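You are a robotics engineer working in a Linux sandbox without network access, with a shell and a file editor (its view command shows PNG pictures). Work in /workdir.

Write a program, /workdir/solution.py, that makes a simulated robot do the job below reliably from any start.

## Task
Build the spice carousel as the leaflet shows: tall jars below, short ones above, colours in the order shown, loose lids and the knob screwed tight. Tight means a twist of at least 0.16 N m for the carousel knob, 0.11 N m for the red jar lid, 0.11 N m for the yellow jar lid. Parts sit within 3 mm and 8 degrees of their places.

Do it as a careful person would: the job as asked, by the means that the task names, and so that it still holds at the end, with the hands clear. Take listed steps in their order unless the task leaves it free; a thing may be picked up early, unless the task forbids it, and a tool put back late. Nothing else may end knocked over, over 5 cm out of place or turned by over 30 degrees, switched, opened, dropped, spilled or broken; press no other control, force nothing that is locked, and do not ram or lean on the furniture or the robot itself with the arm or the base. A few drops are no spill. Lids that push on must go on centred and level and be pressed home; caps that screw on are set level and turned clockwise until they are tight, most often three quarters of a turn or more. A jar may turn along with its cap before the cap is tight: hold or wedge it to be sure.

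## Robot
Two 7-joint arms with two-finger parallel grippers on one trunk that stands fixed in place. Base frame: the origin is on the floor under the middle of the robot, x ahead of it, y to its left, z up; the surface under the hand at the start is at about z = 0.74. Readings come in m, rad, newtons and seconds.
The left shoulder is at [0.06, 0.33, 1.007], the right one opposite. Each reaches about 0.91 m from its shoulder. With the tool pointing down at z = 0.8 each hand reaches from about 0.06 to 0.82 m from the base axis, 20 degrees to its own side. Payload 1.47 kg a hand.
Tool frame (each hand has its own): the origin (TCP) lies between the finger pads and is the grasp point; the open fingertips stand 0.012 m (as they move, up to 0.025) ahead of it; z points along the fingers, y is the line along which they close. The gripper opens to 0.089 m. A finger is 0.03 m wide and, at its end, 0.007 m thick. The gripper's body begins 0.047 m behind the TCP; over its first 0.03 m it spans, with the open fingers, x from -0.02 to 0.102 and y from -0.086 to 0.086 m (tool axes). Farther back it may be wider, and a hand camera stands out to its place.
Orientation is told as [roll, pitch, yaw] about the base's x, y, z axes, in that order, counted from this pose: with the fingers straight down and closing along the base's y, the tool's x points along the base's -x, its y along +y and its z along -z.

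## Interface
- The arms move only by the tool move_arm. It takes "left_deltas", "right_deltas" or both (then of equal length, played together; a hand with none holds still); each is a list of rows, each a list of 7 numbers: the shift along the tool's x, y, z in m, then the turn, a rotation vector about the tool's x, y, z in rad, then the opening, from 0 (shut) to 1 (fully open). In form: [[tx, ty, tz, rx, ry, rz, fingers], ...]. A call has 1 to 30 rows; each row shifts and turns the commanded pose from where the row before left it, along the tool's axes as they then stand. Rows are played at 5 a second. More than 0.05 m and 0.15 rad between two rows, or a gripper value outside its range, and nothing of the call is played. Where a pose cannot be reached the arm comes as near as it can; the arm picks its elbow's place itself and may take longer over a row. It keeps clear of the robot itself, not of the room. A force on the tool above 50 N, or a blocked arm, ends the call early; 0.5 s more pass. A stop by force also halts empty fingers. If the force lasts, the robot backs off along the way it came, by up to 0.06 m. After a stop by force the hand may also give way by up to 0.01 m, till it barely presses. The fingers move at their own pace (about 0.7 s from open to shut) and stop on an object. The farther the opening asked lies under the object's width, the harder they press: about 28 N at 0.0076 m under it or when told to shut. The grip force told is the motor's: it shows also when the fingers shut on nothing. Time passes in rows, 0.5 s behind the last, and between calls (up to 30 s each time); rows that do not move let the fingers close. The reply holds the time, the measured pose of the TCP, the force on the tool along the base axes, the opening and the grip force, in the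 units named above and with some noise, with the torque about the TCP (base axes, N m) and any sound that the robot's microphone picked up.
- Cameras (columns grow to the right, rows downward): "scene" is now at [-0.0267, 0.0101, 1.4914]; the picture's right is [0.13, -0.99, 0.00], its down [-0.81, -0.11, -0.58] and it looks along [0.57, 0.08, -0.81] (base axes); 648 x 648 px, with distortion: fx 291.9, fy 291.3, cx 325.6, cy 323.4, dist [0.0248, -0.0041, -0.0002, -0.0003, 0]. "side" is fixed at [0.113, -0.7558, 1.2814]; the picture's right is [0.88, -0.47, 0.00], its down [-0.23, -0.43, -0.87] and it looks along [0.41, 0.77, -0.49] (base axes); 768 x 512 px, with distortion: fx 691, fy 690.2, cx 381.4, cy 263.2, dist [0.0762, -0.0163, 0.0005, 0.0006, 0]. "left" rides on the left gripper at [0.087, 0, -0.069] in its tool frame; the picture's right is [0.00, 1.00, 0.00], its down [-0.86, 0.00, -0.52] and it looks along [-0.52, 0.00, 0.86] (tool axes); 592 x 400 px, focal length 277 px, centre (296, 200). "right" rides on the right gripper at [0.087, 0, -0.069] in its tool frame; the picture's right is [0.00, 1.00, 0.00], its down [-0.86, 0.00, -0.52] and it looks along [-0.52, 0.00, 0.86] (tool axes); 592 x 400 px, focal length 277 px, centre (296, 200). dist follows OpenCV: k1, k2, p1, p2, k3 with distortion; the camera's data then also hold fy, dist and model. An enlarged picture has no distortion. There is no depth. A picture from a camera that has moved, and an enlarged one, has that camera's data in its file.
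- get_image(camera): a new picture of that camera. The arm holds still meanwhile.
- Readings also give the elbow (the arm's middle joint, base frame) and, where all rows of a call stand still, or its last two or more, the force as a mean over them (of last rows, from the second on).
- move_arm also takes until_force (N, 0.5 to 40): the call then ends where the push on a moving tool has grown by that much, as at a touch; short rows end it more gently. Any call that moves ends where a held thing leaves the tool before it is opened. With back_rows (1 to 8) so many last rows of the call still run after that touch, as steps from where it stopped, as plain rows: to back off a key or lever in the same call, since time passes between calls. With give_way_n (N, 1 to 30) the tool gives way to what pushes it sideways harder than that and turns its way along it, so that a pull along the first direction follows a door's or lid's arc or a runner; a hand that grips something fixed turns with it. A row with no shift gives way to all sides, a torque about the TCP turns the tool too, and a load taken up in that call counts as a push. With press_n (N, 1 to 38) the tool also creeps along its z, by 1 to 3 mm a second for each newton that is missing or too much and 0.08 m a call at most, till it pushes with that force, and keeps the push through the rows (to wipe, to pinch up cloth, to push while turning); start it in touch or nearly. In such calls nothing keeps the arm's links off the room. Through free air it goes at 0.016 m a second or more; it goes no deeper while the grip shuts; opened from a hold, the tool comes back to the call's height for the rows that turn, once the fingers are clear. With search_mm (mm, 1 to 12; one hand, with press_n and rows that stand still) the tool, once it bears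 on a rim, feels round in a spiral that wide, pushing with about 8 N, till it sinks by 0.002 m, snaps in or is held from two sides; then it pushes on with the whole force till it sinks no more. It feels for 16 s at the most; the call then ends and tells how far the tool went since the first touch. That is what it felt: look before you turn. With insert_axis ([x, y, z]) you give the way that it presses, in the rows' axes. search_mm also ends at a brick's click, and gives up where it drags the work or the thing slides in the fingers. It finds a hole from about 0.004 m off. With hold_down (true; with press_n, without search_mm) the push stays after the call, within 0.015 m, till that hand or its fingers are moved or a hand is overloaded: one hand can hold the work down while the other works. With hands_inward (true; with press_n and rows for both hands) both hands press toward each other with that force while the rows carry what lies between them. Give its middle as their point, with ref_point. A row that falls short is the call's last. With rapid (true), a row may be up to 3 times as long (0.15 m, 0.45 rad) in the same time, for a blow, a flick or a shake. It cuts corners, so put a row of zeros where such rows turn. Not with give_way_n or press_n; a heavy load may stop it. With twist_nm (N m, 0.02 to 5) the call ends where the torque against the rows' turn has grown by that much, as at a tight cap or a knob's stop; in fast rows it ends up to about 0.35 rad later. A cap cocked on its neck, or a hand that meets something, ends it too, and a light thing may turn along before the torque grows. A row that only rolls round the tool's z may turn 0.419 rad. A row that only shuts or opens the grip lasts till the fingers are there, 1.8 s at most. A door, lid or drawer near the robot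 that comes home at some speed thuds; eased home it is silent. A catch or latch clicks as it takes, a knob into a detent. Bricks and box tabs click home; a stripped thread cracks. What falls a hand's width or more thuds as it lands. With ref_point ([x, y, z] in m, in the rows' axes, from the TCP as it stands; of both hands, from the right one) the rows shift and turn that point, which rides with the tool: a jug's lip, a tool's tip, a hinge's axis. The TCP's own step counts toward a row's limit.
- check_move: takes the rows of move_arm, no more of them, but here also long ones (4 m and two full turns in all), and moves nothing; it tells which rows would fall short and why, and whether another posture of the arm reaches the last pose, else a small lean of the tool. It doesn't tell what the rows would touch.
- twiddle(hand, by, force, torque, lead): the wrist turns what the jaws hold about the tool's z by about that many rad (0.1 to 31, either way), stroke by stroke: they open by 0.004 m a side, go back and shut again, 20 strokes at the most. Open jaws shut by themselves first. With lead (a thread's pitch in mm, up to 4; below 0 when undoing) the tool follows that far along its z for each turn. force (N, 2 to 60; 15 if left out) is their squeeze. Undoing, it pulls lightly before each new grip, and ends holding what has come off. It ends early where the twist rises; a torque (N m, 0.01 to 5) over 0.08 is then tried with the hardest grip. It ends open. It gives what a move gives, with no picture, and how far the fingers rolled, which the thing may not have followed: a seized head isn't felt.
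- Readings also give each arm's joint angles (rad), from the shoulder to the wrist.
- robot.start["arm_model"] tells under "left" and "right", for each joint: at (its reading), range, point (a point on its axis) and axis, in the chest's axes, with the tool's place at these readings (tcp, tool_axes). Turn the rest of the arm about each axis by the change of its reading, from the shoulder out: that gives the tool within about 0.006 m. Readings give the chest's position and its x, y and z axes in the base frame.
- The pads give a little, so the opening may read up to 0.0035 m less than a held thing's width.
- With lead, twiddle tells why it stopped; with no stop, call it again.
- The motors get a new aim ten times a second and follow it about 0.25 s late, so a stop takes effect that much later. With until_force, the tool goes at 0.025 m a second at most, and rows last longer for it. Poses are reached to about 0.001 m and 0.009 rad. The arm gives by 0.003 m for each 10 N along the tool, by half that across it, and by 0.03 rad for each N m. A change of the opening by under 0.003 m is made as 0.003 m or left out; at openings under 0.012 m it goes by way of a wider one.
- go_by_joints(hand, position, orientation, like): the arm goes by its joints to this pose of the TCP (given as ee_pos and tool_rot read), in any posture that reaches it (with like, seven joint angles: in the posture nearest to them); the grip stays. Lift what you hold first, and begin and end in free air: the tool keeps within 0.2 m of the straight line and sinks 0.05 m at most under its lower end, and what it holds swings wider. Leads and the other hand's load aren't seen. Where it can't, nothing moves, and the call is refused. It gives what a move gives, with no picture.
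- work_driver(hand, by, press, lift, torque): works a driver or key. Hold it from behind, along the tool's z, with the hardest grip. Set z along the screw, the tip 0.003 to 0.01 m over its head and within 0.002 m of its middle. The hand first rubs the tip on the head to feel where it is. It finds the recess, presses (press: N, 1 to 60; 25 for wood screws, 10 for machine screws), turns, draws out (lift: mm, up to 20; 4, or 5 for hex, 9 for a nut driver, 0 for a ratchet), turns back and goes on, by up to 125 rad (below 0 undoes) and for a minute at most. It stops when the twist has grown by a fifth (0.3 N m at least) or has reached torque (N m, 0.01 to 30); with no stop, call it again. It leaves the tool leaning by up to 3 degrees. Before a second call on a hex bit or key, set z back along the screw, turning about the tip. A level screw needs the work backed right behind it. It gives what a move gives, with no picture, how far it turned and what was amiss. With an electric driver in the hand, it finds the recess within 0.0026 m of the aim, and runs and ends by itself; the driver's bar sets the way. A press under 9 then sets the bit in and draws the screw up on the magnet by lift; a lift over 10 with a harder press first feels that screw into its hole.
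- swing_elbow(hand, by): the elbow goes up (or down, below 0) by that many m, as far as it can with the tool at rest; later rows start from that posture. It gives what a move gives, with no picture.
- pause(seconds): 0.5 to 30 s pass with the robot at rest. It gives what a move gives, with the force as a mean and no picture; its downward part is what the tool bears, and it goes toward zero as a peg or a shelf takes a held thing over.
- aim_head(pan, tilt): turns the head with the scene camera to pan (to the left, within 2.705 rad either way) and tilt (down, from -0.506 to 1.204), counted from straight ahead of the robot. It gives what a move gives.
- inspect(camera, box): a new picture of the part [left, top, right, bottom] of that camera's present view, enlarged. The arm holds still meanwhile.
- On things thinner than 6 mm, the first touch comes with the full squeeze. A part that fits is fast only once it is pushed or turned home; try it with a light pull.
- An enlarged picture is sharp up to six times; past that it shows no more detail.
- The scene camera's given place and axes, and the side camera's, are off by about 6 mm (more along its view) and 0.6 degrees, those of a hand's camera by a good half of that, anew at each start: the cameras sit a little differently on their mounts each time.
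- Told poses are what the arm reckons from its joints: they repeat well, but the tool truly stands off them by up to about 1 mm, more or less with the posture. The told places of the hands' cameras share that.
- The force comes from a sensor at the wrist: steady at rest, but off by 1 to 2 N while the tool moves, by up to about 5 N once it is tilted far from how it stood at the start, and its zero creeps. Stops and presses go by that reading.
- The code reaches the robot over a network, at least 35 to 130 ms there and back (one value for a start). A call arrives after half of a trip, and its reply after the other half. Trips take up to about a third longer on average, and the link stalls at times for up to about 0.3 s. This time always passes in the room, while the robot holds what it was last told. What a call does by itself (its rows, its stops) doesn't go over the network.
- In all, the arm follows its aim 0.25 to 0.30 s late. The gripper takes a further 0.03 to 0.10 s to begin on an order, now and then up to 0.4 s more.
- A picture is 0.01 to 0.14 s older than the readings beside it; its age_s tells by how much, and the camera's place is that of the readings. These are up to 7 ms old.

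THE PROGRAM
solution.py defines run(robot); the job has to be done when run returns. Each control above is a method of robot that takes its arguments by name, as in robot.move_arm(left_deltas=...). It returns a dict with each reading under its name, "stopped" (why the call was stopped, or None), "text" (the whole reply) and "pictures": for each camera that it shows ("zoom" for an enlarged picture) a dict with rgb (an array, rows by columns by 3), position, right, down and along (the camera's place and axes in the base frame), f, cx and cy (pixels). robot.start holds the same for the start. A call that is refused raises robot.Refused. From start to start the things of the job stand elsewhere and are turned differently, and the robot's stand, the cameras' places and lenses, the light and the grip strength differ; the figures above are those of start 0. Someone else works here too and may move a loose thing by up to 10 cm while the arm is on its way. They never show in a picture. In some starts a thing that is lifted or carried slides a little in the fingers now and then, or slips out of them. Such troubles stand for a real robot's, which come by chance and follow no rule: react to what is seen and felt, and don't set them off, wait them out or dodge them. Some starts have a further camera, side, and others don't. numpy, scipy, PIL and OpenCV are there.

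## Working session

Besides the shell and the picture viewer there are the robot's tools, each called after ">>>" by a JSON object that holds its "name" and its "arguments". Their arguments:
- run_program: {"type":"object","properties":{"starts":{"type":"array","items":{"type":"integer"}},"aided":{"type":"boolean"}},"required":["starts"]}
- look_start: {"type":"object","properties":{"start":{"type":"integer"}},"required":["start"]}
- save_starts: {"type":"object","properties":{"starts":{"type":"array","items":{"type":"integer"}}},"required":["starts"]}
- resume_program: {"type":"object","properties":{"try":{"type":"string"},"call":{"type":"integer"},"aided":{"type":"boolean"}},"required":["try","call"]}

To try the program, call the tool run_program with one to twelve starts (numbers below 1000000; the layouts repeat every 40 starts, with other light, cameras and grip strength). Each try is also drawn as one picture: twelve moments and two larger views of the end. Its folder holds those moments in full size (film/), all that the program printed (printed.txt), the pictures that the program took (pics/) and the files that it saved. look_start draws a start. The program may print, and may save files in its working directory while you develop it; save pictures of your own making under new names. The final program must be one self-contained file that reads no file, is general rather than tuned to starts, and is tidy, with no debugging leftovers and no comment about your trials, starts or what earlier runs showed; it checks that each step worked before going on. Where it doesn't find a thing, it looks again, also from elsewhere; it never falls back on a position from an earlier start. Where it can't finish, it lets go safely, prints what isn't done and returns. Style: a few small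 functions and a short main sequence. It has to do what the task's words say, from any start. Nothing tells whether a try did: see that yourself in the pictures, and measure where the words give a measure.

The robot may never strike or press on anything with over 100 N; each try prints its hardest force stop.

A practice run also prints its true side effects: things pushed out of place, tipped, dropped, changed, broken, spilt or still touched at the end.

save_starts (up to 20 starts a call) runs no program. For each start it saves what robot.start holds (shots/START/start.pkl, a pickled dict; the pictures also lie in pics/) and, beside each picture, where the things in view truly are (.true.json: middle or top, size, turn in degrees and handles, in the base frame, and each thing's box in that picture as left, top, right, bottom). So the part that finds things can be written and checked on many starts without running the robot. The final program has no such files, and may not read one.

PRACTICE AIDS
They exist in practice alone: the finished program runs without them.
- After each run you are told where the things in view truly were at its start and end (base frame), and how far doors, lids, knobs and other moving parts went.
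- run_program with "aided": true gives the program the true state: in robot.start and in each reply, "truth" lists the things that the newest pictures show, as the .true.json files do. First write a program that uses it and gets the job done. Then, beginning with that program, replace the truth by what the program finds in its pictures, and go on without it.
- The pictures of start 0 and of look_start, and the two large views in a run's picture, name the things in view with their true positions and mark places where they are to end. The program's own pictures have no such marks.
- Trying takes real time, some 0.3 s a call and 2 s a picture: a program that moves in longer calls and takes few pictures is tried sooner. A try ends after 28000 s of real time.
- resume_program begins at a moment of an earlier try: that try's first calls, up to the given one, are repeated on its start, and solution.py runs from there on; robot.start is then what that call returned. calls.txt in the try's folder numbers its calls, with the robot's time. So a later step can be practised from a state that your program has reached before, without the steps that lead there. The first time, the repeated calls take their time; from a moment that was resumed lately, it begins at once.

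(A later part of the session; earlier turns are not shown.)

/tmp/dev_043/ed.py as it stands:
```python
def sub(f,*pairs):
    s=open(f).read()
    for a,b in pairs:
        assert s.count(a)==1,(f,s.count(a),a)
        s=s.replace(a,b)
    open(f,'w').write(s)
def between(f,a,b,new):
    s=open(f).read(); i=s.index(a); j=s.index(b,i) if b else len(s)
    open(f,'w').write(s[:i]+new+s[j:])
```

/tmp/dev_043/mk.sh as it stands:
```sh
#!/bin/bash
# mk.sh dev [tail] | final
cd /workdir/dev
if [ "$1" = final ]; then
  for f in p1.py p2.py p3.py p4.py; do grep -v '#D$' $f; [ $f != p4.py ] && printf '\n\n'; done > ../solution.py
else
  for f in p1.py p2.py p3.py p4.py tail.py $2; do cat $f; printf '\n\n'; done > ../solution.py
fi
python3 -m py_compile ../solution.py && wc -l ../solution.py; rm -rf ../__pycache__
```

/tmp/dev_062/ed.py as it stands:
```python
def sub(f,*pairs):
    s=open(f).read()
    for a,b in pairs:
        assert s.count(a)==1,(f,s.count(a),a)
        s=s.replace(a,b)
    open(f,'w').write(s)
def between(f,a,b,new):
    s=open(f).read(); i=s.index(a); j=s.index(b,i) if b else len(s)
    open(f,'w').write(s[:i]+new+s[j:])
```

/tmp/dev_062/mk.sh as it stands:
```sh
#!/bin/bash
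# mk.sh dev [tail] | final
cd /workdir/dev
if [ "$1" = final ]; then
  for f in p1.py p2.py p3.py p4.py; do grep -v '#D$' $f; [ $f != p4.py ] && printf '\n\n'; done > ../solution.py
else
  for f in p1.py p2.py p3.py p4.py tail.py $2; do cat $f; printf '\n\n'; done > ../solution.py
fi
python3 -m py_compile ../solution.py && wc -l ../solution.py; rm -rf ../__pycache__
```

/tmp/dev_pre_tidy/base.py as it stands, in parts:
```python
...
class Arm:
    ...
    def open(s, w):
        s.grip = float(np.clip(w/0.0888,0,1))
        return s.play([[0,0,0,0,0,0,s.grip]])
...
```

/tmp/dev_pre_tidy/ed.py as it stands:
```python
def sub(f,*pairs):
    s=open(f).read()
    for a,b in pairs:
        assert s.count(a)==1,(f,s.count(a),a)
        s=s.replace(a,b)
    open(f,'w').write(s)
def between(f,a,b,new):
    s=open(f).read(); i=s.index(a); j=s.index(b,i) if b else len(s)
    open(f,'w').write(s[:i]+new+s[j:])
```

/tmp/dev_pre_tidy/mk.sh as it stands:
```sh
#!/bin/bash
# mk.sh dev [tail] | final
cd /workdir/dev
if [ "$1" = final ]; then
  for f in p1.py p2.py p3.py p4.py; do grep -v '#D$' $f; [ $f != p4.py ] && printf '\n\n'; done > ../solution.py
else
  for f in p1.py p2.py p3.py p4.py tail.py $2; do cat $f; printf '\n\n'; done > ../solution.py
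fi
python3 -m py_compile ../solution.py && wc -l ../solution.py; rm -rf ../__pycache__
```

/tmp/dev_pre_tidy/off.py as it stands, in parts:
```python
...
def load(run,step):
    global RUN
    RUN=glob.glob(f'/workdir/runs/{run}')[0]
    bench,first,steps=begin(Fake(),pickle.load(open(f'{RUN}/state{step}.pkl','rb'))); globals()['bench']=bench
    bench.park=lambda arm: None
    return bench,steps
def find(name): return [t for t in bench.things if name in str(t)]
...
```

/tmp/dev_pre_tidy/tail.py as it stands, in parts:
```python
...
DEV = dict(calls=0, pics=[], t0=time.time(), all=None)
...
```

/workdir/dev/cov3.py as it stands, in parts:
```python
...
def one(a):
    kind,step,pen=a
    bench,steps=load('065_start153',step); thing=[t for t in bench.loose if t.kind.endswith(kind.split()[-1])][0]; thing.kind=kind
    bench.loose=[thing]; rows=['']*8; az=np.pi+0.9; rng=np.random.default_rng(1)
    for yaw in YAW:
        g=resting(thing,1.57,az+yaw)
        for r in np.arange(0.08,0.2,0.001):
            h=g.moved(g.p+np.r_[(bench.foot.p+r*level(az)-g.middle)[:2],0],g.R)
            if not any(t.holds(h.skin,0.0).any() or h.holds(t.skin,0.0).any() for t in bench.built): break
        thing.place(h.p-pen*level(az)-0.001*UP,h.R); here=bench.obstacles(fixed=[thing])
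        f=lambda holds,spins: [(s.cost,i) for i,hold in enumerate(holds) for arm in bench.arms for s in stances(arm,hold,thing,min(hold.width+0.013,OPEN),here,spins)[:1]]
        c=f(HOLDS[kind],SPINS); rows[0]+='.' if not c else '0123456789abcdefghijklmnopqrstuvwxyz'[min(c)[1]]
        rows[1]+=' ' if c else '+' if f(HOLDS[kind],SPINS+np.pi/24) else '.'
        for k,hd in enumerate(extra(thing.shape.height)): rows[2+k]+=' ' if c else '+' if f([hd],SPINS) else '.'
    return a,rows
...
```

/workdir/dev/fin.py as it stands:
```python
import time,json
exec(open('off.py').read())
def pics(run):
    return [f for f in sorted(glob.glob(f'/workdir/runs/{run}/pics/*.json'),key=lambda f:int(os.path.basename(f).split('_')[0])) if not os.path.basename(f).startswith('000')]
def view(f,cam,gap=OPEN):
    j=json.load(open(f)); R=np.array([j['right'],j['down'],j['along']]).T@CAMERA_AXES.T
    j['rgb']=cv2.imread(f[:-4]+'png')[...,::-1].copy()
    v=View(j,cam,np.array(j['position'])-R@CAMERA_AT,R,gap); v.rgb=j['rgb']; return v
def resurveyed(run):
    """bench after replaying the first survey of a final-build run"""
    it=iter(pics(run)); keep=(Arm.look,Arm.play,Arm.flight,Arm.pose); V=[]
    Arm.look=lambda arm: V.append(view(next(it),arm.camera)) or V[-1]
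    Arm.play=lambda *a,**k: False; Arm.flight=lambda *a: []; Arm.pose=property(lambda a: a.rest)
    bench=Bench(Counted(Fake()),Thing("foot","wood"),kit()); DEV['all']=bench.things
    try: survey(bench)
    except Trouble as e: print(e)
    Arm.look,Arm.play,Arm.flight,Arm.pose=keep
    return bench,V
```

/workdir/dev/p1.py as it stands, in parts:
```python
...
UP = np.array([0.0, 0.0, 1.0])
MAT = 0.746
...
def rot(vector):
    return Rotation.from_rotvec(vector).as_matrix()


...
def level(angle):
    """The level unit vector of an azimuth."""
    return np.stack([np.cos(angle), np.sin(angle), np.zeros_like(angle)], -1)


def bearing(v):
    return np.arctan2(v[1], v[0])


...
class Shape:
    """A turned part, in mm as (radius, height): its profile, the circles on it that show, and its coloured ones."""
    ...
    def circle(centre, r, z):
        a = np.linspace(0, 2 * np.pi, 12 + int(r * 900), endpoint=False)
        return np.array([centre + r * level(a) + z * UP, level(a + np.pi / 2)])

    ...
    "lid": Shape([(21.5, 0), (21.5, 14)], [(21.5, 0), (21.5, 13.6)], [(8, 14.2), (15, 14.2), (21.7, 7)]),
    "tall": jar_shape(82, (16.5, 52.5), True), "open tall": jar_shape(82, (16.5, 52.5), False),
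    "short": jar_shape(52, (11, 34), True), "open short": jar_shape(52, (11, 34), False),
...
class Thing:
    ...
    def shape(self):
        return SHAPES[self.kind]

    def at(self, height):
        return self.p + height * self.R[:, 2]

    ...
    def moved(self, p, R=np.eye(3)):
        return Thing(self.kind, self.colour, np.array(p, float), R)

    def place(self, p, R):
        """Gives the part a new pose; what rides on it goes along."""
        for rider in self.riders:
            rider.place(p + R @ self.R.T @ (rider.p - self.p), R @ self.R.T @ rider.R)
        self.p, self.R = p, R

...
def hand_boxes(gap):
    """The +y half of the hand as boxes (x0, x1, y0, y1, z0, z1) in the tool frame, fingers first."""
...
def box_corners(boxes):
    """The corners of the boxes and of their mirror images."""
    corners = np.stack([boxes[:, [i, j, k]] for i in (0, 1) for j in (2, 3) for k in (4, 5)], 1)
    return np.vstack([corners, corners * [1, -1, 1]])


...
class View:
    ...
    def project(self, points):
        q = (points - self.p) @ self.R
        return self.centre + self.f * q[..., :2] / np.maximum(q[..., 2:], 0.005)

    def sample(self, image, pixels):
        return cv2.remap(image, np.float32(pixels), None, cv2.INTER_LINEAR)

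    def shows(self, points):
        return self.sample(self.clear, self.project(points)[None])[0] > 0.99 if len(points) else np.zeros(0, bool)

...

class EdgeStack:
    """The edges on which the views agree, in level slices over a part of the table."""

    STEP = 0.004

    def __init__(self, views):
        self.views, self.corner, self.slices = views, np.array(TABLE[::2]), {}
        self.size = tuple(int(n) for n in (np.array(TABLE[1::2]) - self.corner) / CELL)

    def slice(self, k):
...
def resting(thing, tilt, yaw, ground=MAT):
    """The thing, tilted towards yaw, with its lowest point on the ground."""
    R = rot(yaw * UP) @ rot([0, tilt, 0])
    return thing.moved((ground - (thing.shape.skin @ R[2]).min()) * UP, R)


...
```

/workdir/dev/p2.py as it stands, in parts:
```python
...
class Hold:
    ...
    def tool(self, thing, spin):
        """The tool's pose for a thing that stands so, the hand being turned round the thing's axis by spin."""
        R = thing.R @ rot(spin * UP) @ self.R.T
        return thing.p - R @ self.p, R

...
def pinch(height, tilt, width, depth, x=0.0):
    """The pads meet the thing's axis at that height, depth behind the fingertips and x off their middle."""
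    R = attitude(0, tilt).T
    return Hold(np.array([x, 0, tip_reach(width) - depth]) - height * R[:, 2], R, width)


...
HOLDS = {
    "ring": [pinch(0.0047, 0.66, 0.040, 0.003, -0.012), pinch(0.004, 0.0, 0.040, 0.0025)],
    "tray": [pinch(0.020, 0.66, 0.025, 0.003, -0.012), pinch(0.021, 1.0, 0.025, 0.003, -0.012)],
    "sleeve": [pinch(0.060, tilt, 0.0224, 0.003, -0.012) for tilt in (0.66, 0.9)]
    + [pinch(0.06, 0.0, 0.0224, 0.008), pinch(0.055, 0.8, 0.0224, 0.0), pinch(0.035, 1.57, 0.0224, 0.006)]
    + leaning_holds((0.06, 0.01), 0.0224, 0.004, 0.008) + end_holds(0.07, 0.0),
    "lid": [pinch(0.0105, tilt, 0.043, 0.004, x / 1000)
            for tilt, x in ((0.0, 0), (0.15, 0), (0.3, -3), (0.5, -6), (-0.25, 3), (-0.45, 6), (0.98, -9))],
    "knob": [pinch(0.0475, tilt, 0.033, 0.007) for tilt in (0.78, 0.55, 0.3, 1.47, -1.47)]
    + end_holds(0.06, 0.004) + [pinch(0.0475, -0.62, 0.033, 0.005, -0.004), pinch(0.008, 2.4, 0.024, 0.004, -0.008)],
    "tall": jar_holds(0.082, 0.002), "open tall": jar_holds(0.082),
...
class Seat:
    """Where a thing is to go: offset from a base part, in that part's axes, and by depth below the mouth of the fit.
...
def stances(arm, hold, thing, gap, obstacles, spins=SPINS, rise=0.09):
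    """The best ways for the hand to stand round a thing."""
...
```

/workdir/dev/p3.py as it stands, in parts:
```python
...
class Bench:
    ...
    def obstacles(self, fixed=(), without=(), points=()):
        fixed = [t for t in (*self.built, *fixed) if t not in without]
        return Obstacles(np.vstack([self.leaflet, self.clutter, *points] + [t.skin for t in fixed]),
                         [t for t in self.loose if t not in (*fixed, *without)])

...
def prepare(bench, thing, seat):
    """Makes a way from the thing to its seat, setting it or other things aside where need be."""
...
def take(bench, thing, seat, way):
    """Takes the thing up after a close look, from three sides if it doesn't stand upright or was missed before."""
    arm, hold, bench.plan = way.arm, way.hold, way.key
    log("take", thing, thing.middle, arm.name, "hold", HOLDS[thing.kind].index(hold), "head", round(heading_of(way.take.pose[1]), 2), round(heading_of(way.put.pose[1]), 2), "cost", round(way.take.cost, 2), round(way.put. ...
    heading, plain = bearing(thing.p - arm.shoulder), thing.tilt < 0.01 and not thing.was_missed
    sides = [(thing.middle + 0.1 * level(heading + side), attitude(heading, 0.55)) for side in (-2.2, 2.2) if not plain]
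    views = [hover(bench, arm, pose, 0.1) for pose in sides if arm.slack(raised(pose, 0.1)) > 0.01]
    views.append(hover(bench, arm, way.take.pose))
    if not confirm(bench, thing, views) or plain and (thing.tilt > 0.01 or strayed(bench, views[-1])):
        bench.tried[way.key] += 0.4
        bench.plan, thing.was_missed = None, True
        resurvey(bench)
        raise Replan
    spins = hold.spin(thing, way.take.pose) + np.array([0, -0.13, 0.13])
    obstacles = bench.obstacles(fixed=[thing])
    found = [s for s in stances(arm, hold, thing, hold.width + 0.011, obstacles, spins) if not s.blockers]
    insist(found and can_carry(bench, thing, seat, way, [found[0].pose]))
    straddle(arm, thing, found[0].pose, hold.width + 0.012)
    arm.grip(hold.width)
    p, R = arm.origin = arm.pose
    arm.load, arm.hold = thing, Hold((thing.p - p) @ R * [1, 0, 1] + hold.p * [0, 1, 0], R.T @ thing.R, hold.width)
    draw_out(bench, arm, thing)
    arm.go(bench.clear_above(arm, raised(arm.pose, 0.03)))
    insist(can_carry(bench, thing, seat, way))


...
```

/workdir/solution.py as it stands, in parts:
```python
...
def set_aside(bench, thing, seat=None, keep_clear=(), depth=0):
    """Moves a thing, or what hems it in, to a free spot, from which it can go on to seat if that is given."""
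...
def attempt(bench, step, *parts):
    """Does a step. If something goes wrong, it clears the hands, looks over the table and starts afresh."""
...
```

View /workdir/a.png

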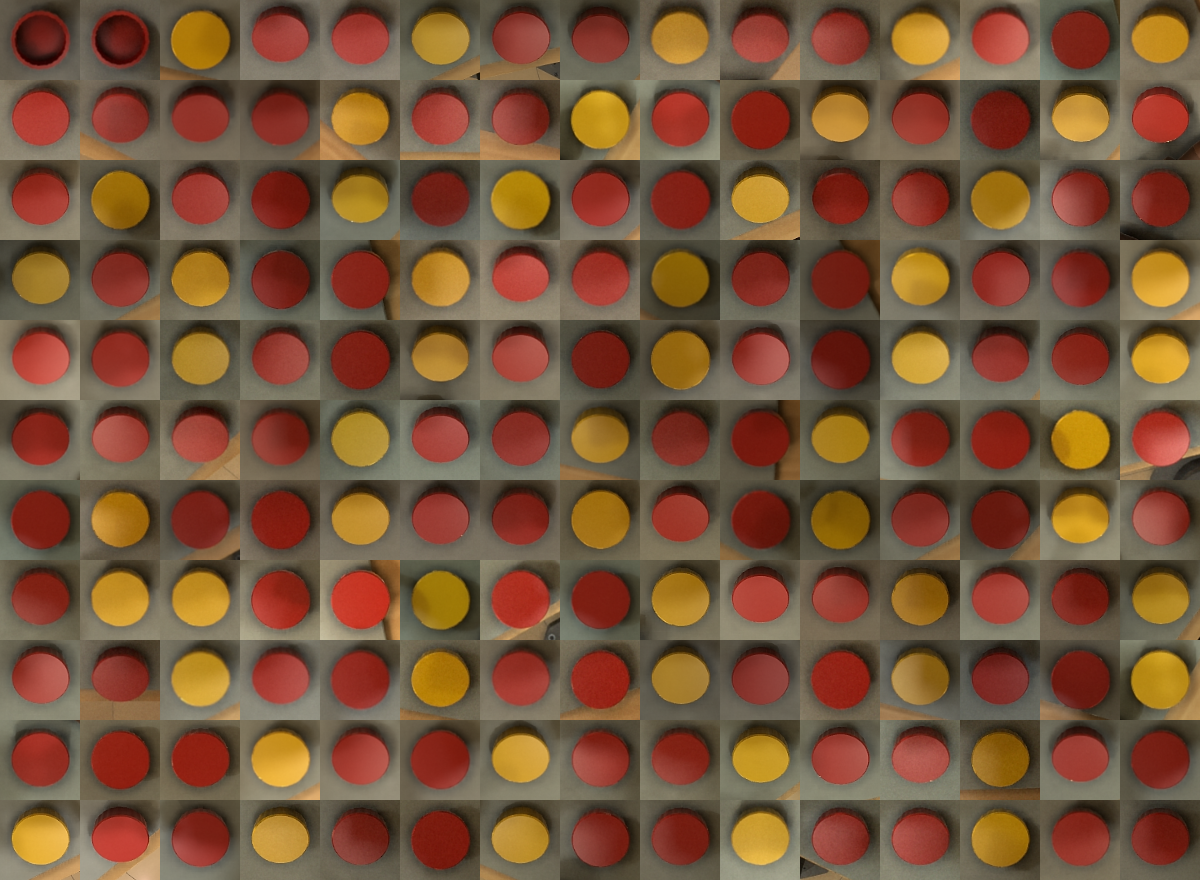

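```bash
cd /workdir/dev; cat > h3.py <<'E'
exec(open('fin.py').read())
data=pickle.load(open('lids.pkl','rb'))
RS=np.arange(2,24,1.0)
for a,b in ((16,20),(17,20),(16,19)):
    r=np.array([np.median(d[-1][a-2]/d[-1][b-2]) for d in data]); print(a,b,r[:2].round(2),np.percentile(r[2:],[0,1,50,99,100]).round(2))
E
python3 h3.py
cat > e42.py <<'E'
from ed import *
sub('p1.py',('''class EdgeStack:
''','''def shows_hollow(lid, view):
    """Whether a lid lies open side up, in which case it is much darker within its rim than on it."""
    rings = (Shape.circle(lid.middle, r, lid.shape.height / 2)[0] for r in (0.0165, 0.02))
    within, rim = (np.median(view.sample(view.image, view.project(ring[view.shows(ring)])[None])[..., 0]) for ring in rings)
    return within < 0.8 * rim


class EdgeStack:
'''))
sub('p2.py',('''            for tilt, x in ((0.0, 0), (0.15, 0), (0.3, -3), (0.5, -6), (-0.25, 3), (-0.45, 6), (0.98, -9))],
''','''            for tilt, x in ((0.0, 0), (0.15, 0), (0.3, -3), (0.5, -6), (-0.25, 3), (-0.45, 6), (0.98, -9))]
    + [pinch(0.0035, np.pi + tilt, 0.043, 0.004, x / 1000) for tilt, x in ((-0.45, 6), (0.98, -9))],
'''))
sub('p3.py',('''    spins = hold.spin(thing, way.take.pose) + np.array([0, -0.13, 0.13])
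''','''    if thing.kind == "lid" and abs(thing.R[2, 2]) > 0.9 and shows_hollow(thing, views[-1]) != (thing.R[2, 2] < 0):
        log("   lid is the other way up", thing.tilt)  #D
        thing.place(thing.at(thing.shape.height), thing.R @ rot([np.pi, 0, 0]))
        raise Replan
    spins = hold.spin(thing, way.take.pose) + np.array([0, -0.13, 0.13])
'''))
E
python3 e42.py; cat > h4.py <<'E'
exec(open('off.py').read())
def log(*a): pass
for run in ('065_start149','065_start150','065_start153'):
    bench,steps=load(run,11)
    lid=sorted(find('red lid'),key=lambda t:-t.p[1])[0]
    lid.place(lid.at(0.014),rot([np.pi,0,0]))
    here=bench.obstacles(fixed=[lid])
    print(lid.middle,[(i,arm.name,[(round(s.cost,2),len(s.blockers)) for s in stances(arm,h,lid,0.056,here)[:1]]) for i,h in enumerate(HOLDS['lid']) if i>6 for arm in bench.arms])
    for i,h in enumerate(HOLDS['lid']):
        for tilt in (0,1.57,np.pi):
            t=resting(lid,tilt,0)
            for spin in (0,np.pi):
                pose=h.tool(t,spin)
                if pose[1][2,2]<-0.4 and run.endswith('149'):
                    H=(pose[0][2]+box_corners(hand_boxes(0.056))@pose[1][2]).min(1).reshape(2,-1).min(0)-MAT
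                    print(i,round(tilt,2),spin,'lean',round(np.arcsin(pose[1][2,0]),2),'low',(H[:2].min()*1000).round(1),(H[2:].min()*1000).round(1))
    jar,=[t for t in bench.built if t.kind=='open tall']
    seat=Seat(jar,(jar.shape.height-0.009)*UP,holds=4)
    def carry(bench,thing,stop,way):
        print('  carry',HOLDS['lid'].index(way.hold),way.arm.name,round(way.cost,2),stop.base.middle,round(stop.base.tilt,2),round(bearing(stop.base.R[:,2]),2)); thing.place(stop.base.p,stop.base.R)
    import time; t0=time.time(); w=prepare(bench,lid,seat); print(round(w.cost,2),time.time()-t0)
E
python3 h4.py | sed 's/np.float64//g'
```

```text
16 20 [0.39 0.43] [0.47 0.96 1.01 1.06 1.11]
17 20 [0.36 0.44] [0.44 0.97 1.01 1.05 1.09]
16 19 [0.47 0.51] [0.58 0.98 1.   1.02 1.05]
[ 0.5494 -0.0514  0.753 ] [(7, 'left', [((0.3), 0)]), (7, 'right', [((0.14), 0)]), (8, 'left', [((0.0), 0)]), (8, 'right', [((0.01), 0)])]
0 0 0 lean 0.0 low 8.4 46.4
0 0 3.141592653589793 lean 0.0 low 8.4 46.4
1 0 0 lean 0.15 low 6.2 43.9
1 0 3.141592653589793 lean 0.15 low 6.2 43.9
2 0 0 lean 0.3 low 5.0 41.6
2 0 3.141592653589793 lean 0.3 low 5.0 41.6
3 0 0 lean 0.5 low 4.3 38.2
3 0 3.141592653589793 lean 0.5 low 4.3 38.2
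3 1.57 0 lean -1.07 low 2.1 -42.9
4 0 0 lean -0.25 low 5.5 42.6
4 0 3.141592653589793 lean -0.25 low 5.5 42.6
5 0 0 lean -0.45 low 4.7 37.6
5 0 3.141592653589793 lean -0.45 low 4.7 37.6
5 1.57 3.141592653589793 lean 1.12 low 1.7 9.9
6 0 0 lean 0.98 low 4.3 26.3
6 0 3.141592653589793 lean 0.98 low 4.3 26.3
6 1.57 0 lean -0.59 low 6.4 21.8
7 1.57 0 lean 1.12 low 1.7 9.7
7 3.14 0 lean -0.45 low 4.7 37.6
7 3.14 3.141592653589793 lean -0.45 low 4.7 37.6
8 1.57 3.141592653589793 lean -0.59 low 6.4 21.5
8 3.14 0 lean 0.98 low 4.3 26.3
8 3.14 3.141592653589793 lean 0.98 low 4.3 26.3
  carry 8 left 0.58 [0.54   0.16   0.7675] 1.57 3.14
  carry 6 right 0.83 [0.5   0.04  0.753] 0.0 0.0
0.27 3.959286689758301
[0.5114 0.1614 0.753 ] [(7, 'left', [((0.0), 0)]), (7, 'right', [((0.09), 0)]), (8, 'left', [((0.0), 0)]), (8, 'right', [((0.01), 0)])]
  carry 8 left 1.14 [0.54   0.18   0.7675] 1.57 3.14
  carry 5 left 0.53 [0.56  0.    0.753] 0.0 0.0
0.25 2.270385980606079
[0.4166 0.2127 0.753 ] [(7, 'left', [((0.0), 0)]), (7, 'right', [((0.08), 0)]), (8, 'left', [((0.0), 0)]), (8, 'right', [((0.0), 0)])]
  carry 8 left 0.96 [0.44   0.14   0.7675] 1.57 3.14
  carry 5 left 0.61 [0.48  0.1   0.753] 0.0 0.0
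0.25 2.5500996112823486
```

```bash
cd /workdir/dev; cat >> h3.py <<'E'
r=np.array([np.median(d[-1][14]/d[-1][18]) for d in data]); o=np.argsort(r)[:8]
print([(data[i][0],data[i][1],r[i].round(2)) for i in o])
cv2.imwrite('/workdir/a.png',np.hstack([cv2.resize(data[i][-2],None,fx=2,fy=2) for i in o]))
E
python3 h3.py; cat > e43.py <<'E'
from ed import *
sub('p1.py',('''    rings = (Shape.circle(lid.middle, r, lid.shape.height / 2)[0] for r in (0.0165, 0.02))
    within, rim = (np.median(view.sample(view.image, view.project(ring[view.shows(ring)])[None])[..., 0]) for ring in rings)
    return within < 0.8 * rim
''','''    rings = lid.middle + lid.shape.height / 2 * UP + np.multiply.outer([0.0165, 0.02], level(np.arange(0, 6.28, 0.17)))
    within, rim = view.sample(view.image, view.project(rings)).mean(2)
    return np.median(within / rim) < 0.85
'''))
E
python3 e43.py
```

```text
16 20 [0.39 0.43] [0.47 0.96 1.01 1.06 1.11]
17 20 [0.36 0.44] [0.44 0.97 1.01 1.05 1.09]
16 19 [0.47 0.51] [0.58 0.98 1.   1.02 1.05]
[('212', 134, np.float32(0.39)), ('212', 153, np.float32(0.43)), ('068_start177', 163, np.float32(0.47)), ('044_start110', 139, np.float32(0.95)), ('064_start144', 127, np.float32(0.95)), ('043_start58', 62, np.float32(0.96)), ('046_start107', 70, np.float32(0.97)), ('046_start115', 64, np.float32(0.97))]
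```

View /workdir/a.png

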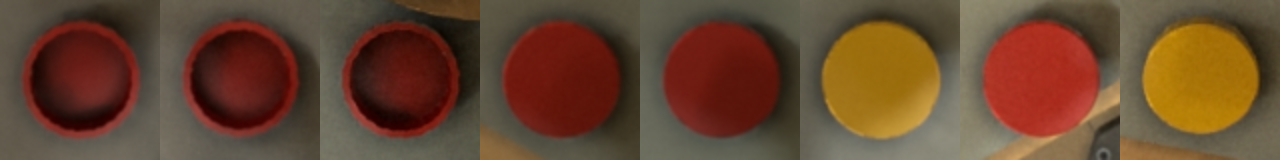

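```bash
cd /workdir/dev; sed -i 's/return np.median(within \/ rim) < 0.85/return np.median(within \/ rim) < 0.8/' p1.py; cat > x_flip.py <<'E'
_survey, _hollow = survey, shows_hollow
def shows_hollow(lid, view):
    rings = lid.middle + lid.shape.height / 2 * UP + np.multiply.outer([0.0165, 0.02], level(np.arange(0, 6.28, 0.17)))
    within, rim = view.sample(view.image, view.project(rings)).mean(2)
    log("   hollow?", lid, round(float(np.median(within / rim)), 2), round(lid.tilt, 2))
    return lid.R[2, 2] < 0 if DEV.get('pretend') else _hollow(lid, view)
def survey(bench):
    _survey(bench)
    DEV['pretend'] = True
    for lid in [t for t in bench.loose if t.kind == "lid"]:
        lid.place(lid.at(0.014), rot([np.pi, 0, 0]))
        def stand(bench):
            while lid.tilt > 0.1:
                set_aside(bench, lid, Seat(lid.moved([0.55, 0.0, 0.85]), holds=4))
        log("FLIPPED", lid, attempt(bench, stand))
    DEV['pretend'] = False
E
./mk.sh dev x_flip.py; tail -5 ../solution.py
```

```text
1910 ../solution.py
                set_aside(bench, lid, Seat(lid.moved([0.55, 0.0, 0.85]), holds=4))
        log("FLIPPED", lid, attempt(bench, stand))
    DEV['pretend'] = False
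```

>>> {"name": "run_program", "arguments": {"starts": [212,201,204,213,216,219]}}

```text
start 212: the program ran to its end; ended at 1856 s after 1228 calls; force stops 0; side effects: none; picture: runs/075_start212/film.png
truly, at the start (base frame, m): carousel foot middle [0.694, 0.128, 0.831], turned -90.0 degrees; glide ring middle [0.556, 0.121, 0.75], turned -26.0 degrees; spacer sleeve middle [0.437, 0.163, 0.781], turned -174.0 degrees; carousel tray middle [0.777, 0.338, 0.761], turned -166.0 degrees; paprika jar middle [0.552, 0.402, 0.787], turned -32.0 degrees; cumin jar middle [0.567, 0.284, 0.787], turned -51.0 degrees; oregano jar middle [0.439, 0.525, 0.788], turned 53.0 degrees; salt jar middle [0.646, 0.508, 0.788], turned 34.0 degrees; pepper jar middle [0.438, 0.268, 0.788], turned 169.0 degrees; garlic jar middle [0.486, 0.398, 0.788], turned -84.0 degrees; carousel tray middle [0.703, -0.087, 0.761], turned -90.0 degrees; chili jar middle [0.563, -0.072, 0.772], turned 95.0 degrees; turmeric jar middle [0.489, -0.151, 0.773], turned -158.0 degrees; coriander jar middle [0.455, -0.002, 0.773], turned 22.0 degrees; thyme jar middle [0.595, -0.234, 0.773], turned 144.0 degrees; cloves jar middle [0.478, -0.088, 0.773], turned 87.0 degrees
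truly, at the end (base frame, m): carousel foot middle [0.694, 0.128, 0.831], turned -90.0 degrees; glide ring middle [0.693, 0.128, 0.768], turned -48.0 degrees; spacer sleeve middle [0.437, 0.163, 0.781], turned -174.0 degrees; carousel tray middle [0.694, 0.127, 0.787], turned -75.0 degrees; paprika jar middle [0.653, 0.167, 0.818], turned -96.0 degrees; cumin jar middle [0.638, 0.111, 0.818], turned -28.0 degrees; oregano jar middle [0.68, 0.071, 0.819], turned 113.0 degrees; salt jar middle [0.736, 0.087, 0.819], turned 163.0 degrees; pepper jar middle [0.749, 0.142, 0.819], turned 14.0 degrees; garlic jar middle [0.708, 0.183, 0.819], turned 148.0 degrees; carousel tray middle [0.703, -0.087, 0.761], turned -90.0 degrees; chili jar middle [0.563, -0.072, 0.772], turned 95.0 degrees; turmeric jar middle [0.489, -0.151, 0.773], turned -158.0 degrees; coriander jar middle [0.455, -0.002, 0.773], turned 22.0 degrees; thyme jar middle [0.58, 0.02, 0.773], turned 174.0 degrees; cloves jar middle [0.478, -0.088, 0.773], turned 87.0 degrees
FAILED 9 yellow lid of the tall jar troubles 17 resurveys 14

start 201: the program ran to its end; ended at 5264 s after 3671 calls; force stops 0; side effects: none; picture: runs/075_start201/film.png
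truly, at the start (base frame, m): carousel foot middle [0.707, -0.098, 0.831], turned -87.0 degrees; glide ring middle [0.46, -0.126, 0.75], turned -3.0 degrees; spacer sleeve middle [0.55, -0.122, 0.781], turned -117.0 degrees; carousel tray middle [0.704, 0.117, 0.761], turned -87.0 degrees; paprika jar middle [0.613, 0.26, 0.787], turned 150.0 degrees; cumin jar middle [0.454, 0.087, 0.787], turned 36.0 degrees; oregano jar middle [0.541, 0.271, 0.788], turned -98.0 degrees; salt jar middle [0.684, 0.253, 0.788], turned -117.0 degrees; pepper jar middle [0.493, 0.172, 0.788], turned -139.0 degrees; garlic jar middle [0.579, 0.091, 0.788], turned -123.0 degrees; carousel tray middle [0.757, -0.33, 0.761], turned 92.0 degrees; chili jar middle [0.598, -0.324, 0.772], turned 99.0 degrees; turmeric jar middle [0.511, -0.456, 0.773], turned 97.0 degrees; coriander jar middle [0.584, -0.225, 0.773], turned -114.0 degrees; thyme jar middle [0.575, -0.499, 0.773], turned -84.0 degrees; cloves jar middle [0.482, -0.346, 0.773], turned -29.0 degrees
truly, at the end (base frame, m): carousel foot middle [0.707, -0.098, 0.831], turned -87.0 degrees; glide ring middle [0.707, -0.099, 0.768], turned -146.0 degrees; spacer sleeve middle [0.707, -0.098, 0.837], turned 135.0 degrees; carousel tray middle [0.707, -0.099, 0.787], turned -17.0 degrees; paprika jar middle [0.668, -0.055, 0.818], turned 94.0 degrees; cumin jar middle [0.651, -0.111, 0.818], turned 87.0 degrees; oregano jar middle [0.692, -0.155, 0.819], turned -30.0 degrees; salt jar middle [0.746, -0.14, 0.819], turned 23.0 degrees; pepper jar middle [0.764, -0.086, 0.819], turned 75.0 degrees; garlic jar middle [0.724, -0.044, 0.819], turned 153.0 degrees; carousel tray middle [0.707, -0.099, 0.887], turned -180.0 degrees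; chili jar middle [0.657, -0.071, 0.903], turned 77.0 degrees; turmeric jar middle [0.657, -0.127, 0.904], turned 134.0 degrees; coriander jar middle [0.706, -0.157, 0.904], turned -24.0 degrees; thyme jar middle [0.756, -0.128, 0.904], turned 80.0 degrees; cloves jar middle [0.757, -0.07, 0.904], turned -113.0 degrees
FAILED 22 red lid of the short jar troubles 7 resurveys 8

start 204: the program ran to its end; ended at 2142 s after 1437 calls; force stops 0; side effects: none; picture: runs/075_start204/film.png
truly, at the start (base frame, m): carousel foot middle [0.746, -0.034, 0.831], turned -28.0 degrees; glide ring middle [0.504, 0.125, 0.75], turned -57.0 degrees; spacer sleeve middle [0.556, -0.084, 0.781], turned 126.0 degrees; carousel tray middle [0.78, 0.264, 0.761], turned -8.0 degrees; paprika jar middle [0.497, 0.23, 0.787], turned -74.0 degrees; cumin jar middle [0.559, 0.247, 0.787], turned 3.0 degrees; oregano jar middle [0.487, 0.308, 0.788], turned 114.0 degrees; salt jar middle [0.63, 0.355, 0.788], turned -110.0 degrees; pepper jar middle [0.621, 0.183, 0.788], turned -173.0 degrees; garlic jar middle [0.773, 0.12, 0.788], turned 51.0 degrees; carousel tray middle [0.731, -0.246, 0.761], turned -91.0 degrees; chili jar middle [0.611, -0.477, 0.77], turned -166.0 degrees; turmeric jar middle [0.495, -0.41, 0.773], turned -115.0 degrees; coriander jar middle [0.626, 0.113, 0.773], turned 110.0 degrees; thyme jar middle [0.639, -0.383, 0.773], turned -111.0 degrees; cloves jar middle [0.51, -0.266, 0.773], turned 131.0 degrees
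truly, at the end (base frame, m): carousel foot middle [0.746, -0.034, 0.831], turned -28.0 degrees; glide ring middle [0.745, -0.034, 0.768], turned 108.0 degrees; spacer sleeve middle [0.5, 0.019, 0.781], turned 130.0 degrees; carousel tray middle [0.746, -0.034, 0.787], turned -148.0 degrees; paprika jar middle [0.716, 0.016, 0.818], turned -126.0 degrees; cumin jar middle [0.689, -0.036, 0.818], turned 63.0 degrees; oregano jar middle [0.72, -0.086, 0.819], turned -168.0 degrees; salt jar middle [0.778, -0.082, 0.819], turned 22.0 degrees; pepper jar middle [0.805, -0.033, 0.819], turned 53.0 degrees; garlic jar middle [0.774, 0.017, 0.819], turned -37.0 degrees; carousel tray middle [0.731, -0.246, 0.761], turned -91.0 degrees; chili jar middle [0.611, -0.477, 0.77], turned -166.0 degrees; turmeric jar middle [0.495, -0.41, 0.773], turned -115.0 degrees; coriander jar middle [0.626, 0.113, 0.773], turned 110.0 degrees; thyme jar middle [0.639, -0.383, 0.773], turned -111.0 degrees; cloves jar middle [0.51, -0.266, 0.773], turned 131.0 degrees
FAILED 11 red lid of the tall jar troubles 6 resurveys 9

start 213: the program ran to its end; ended at 2015 s after 1291 calls; force stops 0; side effects: none; picture: runs/075_start213/film.png
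truly, at the start (base frame, m): carousel foot middle [0.772, -0.043, 0.831], turned -91.0 degrees; glide ring middle [0.522, 0.081, 0.75], turned -166.0 degrees; spacer sleeve middle [0.592, -0.138, 0.781], turned -17.0 degrees; carousel tray middle [0.866, 0.188, 0.761], turned -8.0 degrees; paprika jar middle [0.661, 0.338, 0.787], turned 126.0 degrees; cumin jar middle [0.644, 0.08, 0.787], turned 94.0 degrees; oregano jar middle [0.581, 0.446, 0.779], turned 37.0 degrees; salt jar middle [0.543, 0.279, 0.788], turned -164.0 degrees; pepper jar middle [0.748, 0.353, 0.788], turned -56.0 degrees; garlic jar middle [0.537, 0.177, 0.788], turned -105.0 degrees; carousel tray middle [0.778, -0.258, 0.761], turned -91.0 degrees; chili jar middle [0.629, -0.192, 0.772], turned -94.0 degrees; turmeric jar middle [0.539, -0.393, 0.773], turned -33.0 degrees; coriander jar middle [0.702, -0.422, 0.773], turned 129.0 degrees; thyme jar middle [0.636, -0.4, 0.773], turned 94.0 degrees; cloves jar middle [0.558, -0.279, 0.773], turned 131.0 degrees
truly, at the end (base frame, m): carousel foot middle [0.772, -0.043, 0.831], turned -91.0 degrees; glide ring middle [0.772, -0.043, 0.768], turned 32.0 degrees; spacer sleeve middle [0.592, -0.138, 0.781], turned -17.0 degrees; carousel tray middle [0.772, -0.043, 0.787], turned -118.0 degrees; paprika jar middle [0.722, -0.015, 0.818], turned 118.0 degrees; cumin jar middle [0.723, -0.073, 0.818], turned 148.0 degrees; oregano jar middle [0.775, -0.102, 0.819], turned 77.0 degrees; salt jar middle [0.824, -0.069, 0.819], turned -3.0 degrees; pepper jar middle [0.822, -0.013, 0.819], turned 167.0 degrees; garlic jar middle [0.77, 0.014, 0.819], turned -170.0 degrees; carousel tray middle [0.778, -0.258, 0.761], turned -91.0 degrees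; chili jar middle [0.629, -0.192, 0.772], turned -94.0 degrees; turmeric jar middle [0.539, -0.393, 0.773], turned -33.0 degrees; coriander jar middle [0.702, -0.422, 0.773], turned 129.0 degrees; thyme jar middle [0.636, -0.4, 0.773], turned 94.0 degrees; cloves jar middle [0.558, -0.279, 0.773], turned 131.0 degrees
FAILED 11 red lid of the tall jar troubles 6 resurveys 5

start 216: the program ran to its end; ended at 2998 s after 1938 calls; force stops 0; side effects: none; picture: runs/075_start216/film.png
truly, at the start (base frame, m): carousel foot middle [0.635, -0.051, 0.831], turned -91.0 degrees; glide ring middle [0.506, -0.008, 0.75], turned -91.0 degrees; spacer sleeve middle [0.501, 0.161, 0.781], turned -57.0 degrees; carousel tray middle [0.716, 0.192, 0.761], turned 179.0 degrees; paprika jar middle [0.613, 0.329, 0.787], turned -166.0 degrees; cumin jar middle [0.508, 0.072, 0.787], turned 94.0 degrees; oregano jar middle [0.454, 0.389, 0.788], turned -4.0 degrees; salt jar middle [0.46, 0.325, 0.788], turned 177.0 degrees; pepper jar middle [0.429, 0.114, 0.788], turned 131.0 degrees; garlic jar middle [0.575, 0.162, 0.788], turned 158.0 degrees; carousel tray middle [0.64, -0.266, 0.761], turned -91.0 degrees; chili jar middle [0.486, -0.23, 0.772], turned 63.0 degrees; turmeric jar middle [0.45, -0.494, 0.772], turned 180.0 degrees; coriander jar middle [0.639, -0.39, 0.773], turned -173.0 degrees; thyme jar middle [0.531, -0.406, 0.773], turned 178.0 degrees; cloves jar middle [0.395, -0.287, 0.773], turned 113.0 degrees
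truly, at the end (base frame, m): carousel foot middle [0.635, -0.051, 0.831], turned -91.0 degrees; glide ring middle [0.635, -0.051, 0.768], turned 25.0 degrees; spacer sleeve middle [0.48, -0.058, 0.781], turned -75.0 degrees; carousel tray middle [0.635, -0.05, 0.787], turned -11.0 degrees; paprika jar middle [0.59, -0.013, 0.818], turned 148.0 degrees; cumin jar middle [0.58, -0.068, 0.818], turned 117.0 degrees; oregano jar middle [0.625, -0.107, 0.819], turned 54.0 degrees; salt jar middle [0.679, -0.087, 0.819], turned -66.0 degrees; pepper jar middle [0.69, -0.03, 0.819], turned -27.0 degrees; garlic jar middle [0.645, 0.006, 0.819], turned 84.0 degrees; carousel tray middle [0.64, -0.266, 0.761], turned -91.0 degrees; chili jar middle [0.486, -0.23, 0.772], turned 63.0 degrees; turmeric jar middle [0.45, -0.494, 0.772], turned 180.0 degrees; coriander jar middle [0.639, -0.39, 0.773], turned -173.0 degrees; thyme jar middle [0.531, -0.406, 0.773], turned 178.0 degrees; cloves jar middle [0.4, -0.12, 0.773], turned 136.0 degrees
FAILED 11 red lid of the tall jar troubles 7 resurveys 8

start 219: the program ran to its end; ended at 3964 s after 2719 calls; force stops 0; side effects: none; picture: runs/075_start219/film.png
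truly, at the start (base frame, m): carousel foot middle [0.745, 0.011, 0.831], turned -87.0 degrees; glide ring middle [0.831, 0.152, 0.75], turned -31.0 degrees; spacer sleeve middle [0.673, 0.15, 0.781], turned 160.0 degrees; carousel tray middle [0.752, 0.297, 0.761], turned 11.0 degrees; paprika jar middle [0.499, 0.392, 0.787], turned -133.0 degrees; cumin jar middle [0.61, 0.214, 0.787], turned -100.0 degrees; oregano jar middle [0.472, 0.305, 0.788], turned -93.0 degrees; salt jar middle [0.585, 0.393, 0.788], turned 126.0 degrees; pepper jar middle [0.499, 0.195, 0.788], turned -17.0 degrees; garlic jar middle [0.602, 0.283, 0.788], turned -81.0 degrees; carousel tray middle [0.765, -0.203, 0.761], turned -87.0 degrees; chili jar middle [0.575, -0.194, 0.772], turned 19.0 degrees; turmeric jar middle [0.513, -0.349, 0.773], turned -167.0 degrees; coriander jar middle [0.602, -0.064, 0.773], turned -73.0 degrees; thyme jar middle [0.601, -0.391, 0.773], turned -88.0 degrees; cloves jar middle [0.686, -0.364, 0.773], turned 145.0 degrees
truly, at the end (base frame, m): carousel foot middle [0.745, 0.011, 0.831], turned -87.0 degrees; glide ring middle [0.744, 0.012, 0.768], turned 166.0 degrees; spacer sleeve middle [0.744, 0.011, 0.837], turned 99.0 degrees; carousel tray middle [0.745, 0.011, 0.787], turned 26.0 degrees; paprika jar middle [0.687, 0.016, 0.818], turned -142.0 degrees; cumin jar middle [0.713, -0.038, 0.818], turned -18.0 degrees; oregano jar middle [0.771, -0.041, 0.819], turned 30.0 degrees; salt jar middle [0.803, 0.007, 0.819], turned -65.0 degrees; pepper jar middle [0.777, 0.059, 0.819], turned -129.0 degrees; garlic jar middle [0.72, 0.063, 0.819], turned -139.0 degrees; carousel tray middle [0.745, 0.011, 0.887], turned -34.0 degrees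; chili jar middle [0.688, 0.015, 0.903], turned 82.0 degrees; turmeric jar middle [0.713, -0.038, 0.904], turned -96.0 degrees; coriander jar middle [0.771, -0.043, 0.904], turned 20.0 degrees; thyme jar middle [0.803, 0.007, 0.904], turned 111.0 degrees; cloves jar middle [0.777, 0.058, 0.904], turned 12.0 degrees
DONE troubles 4 resurveys 7
```

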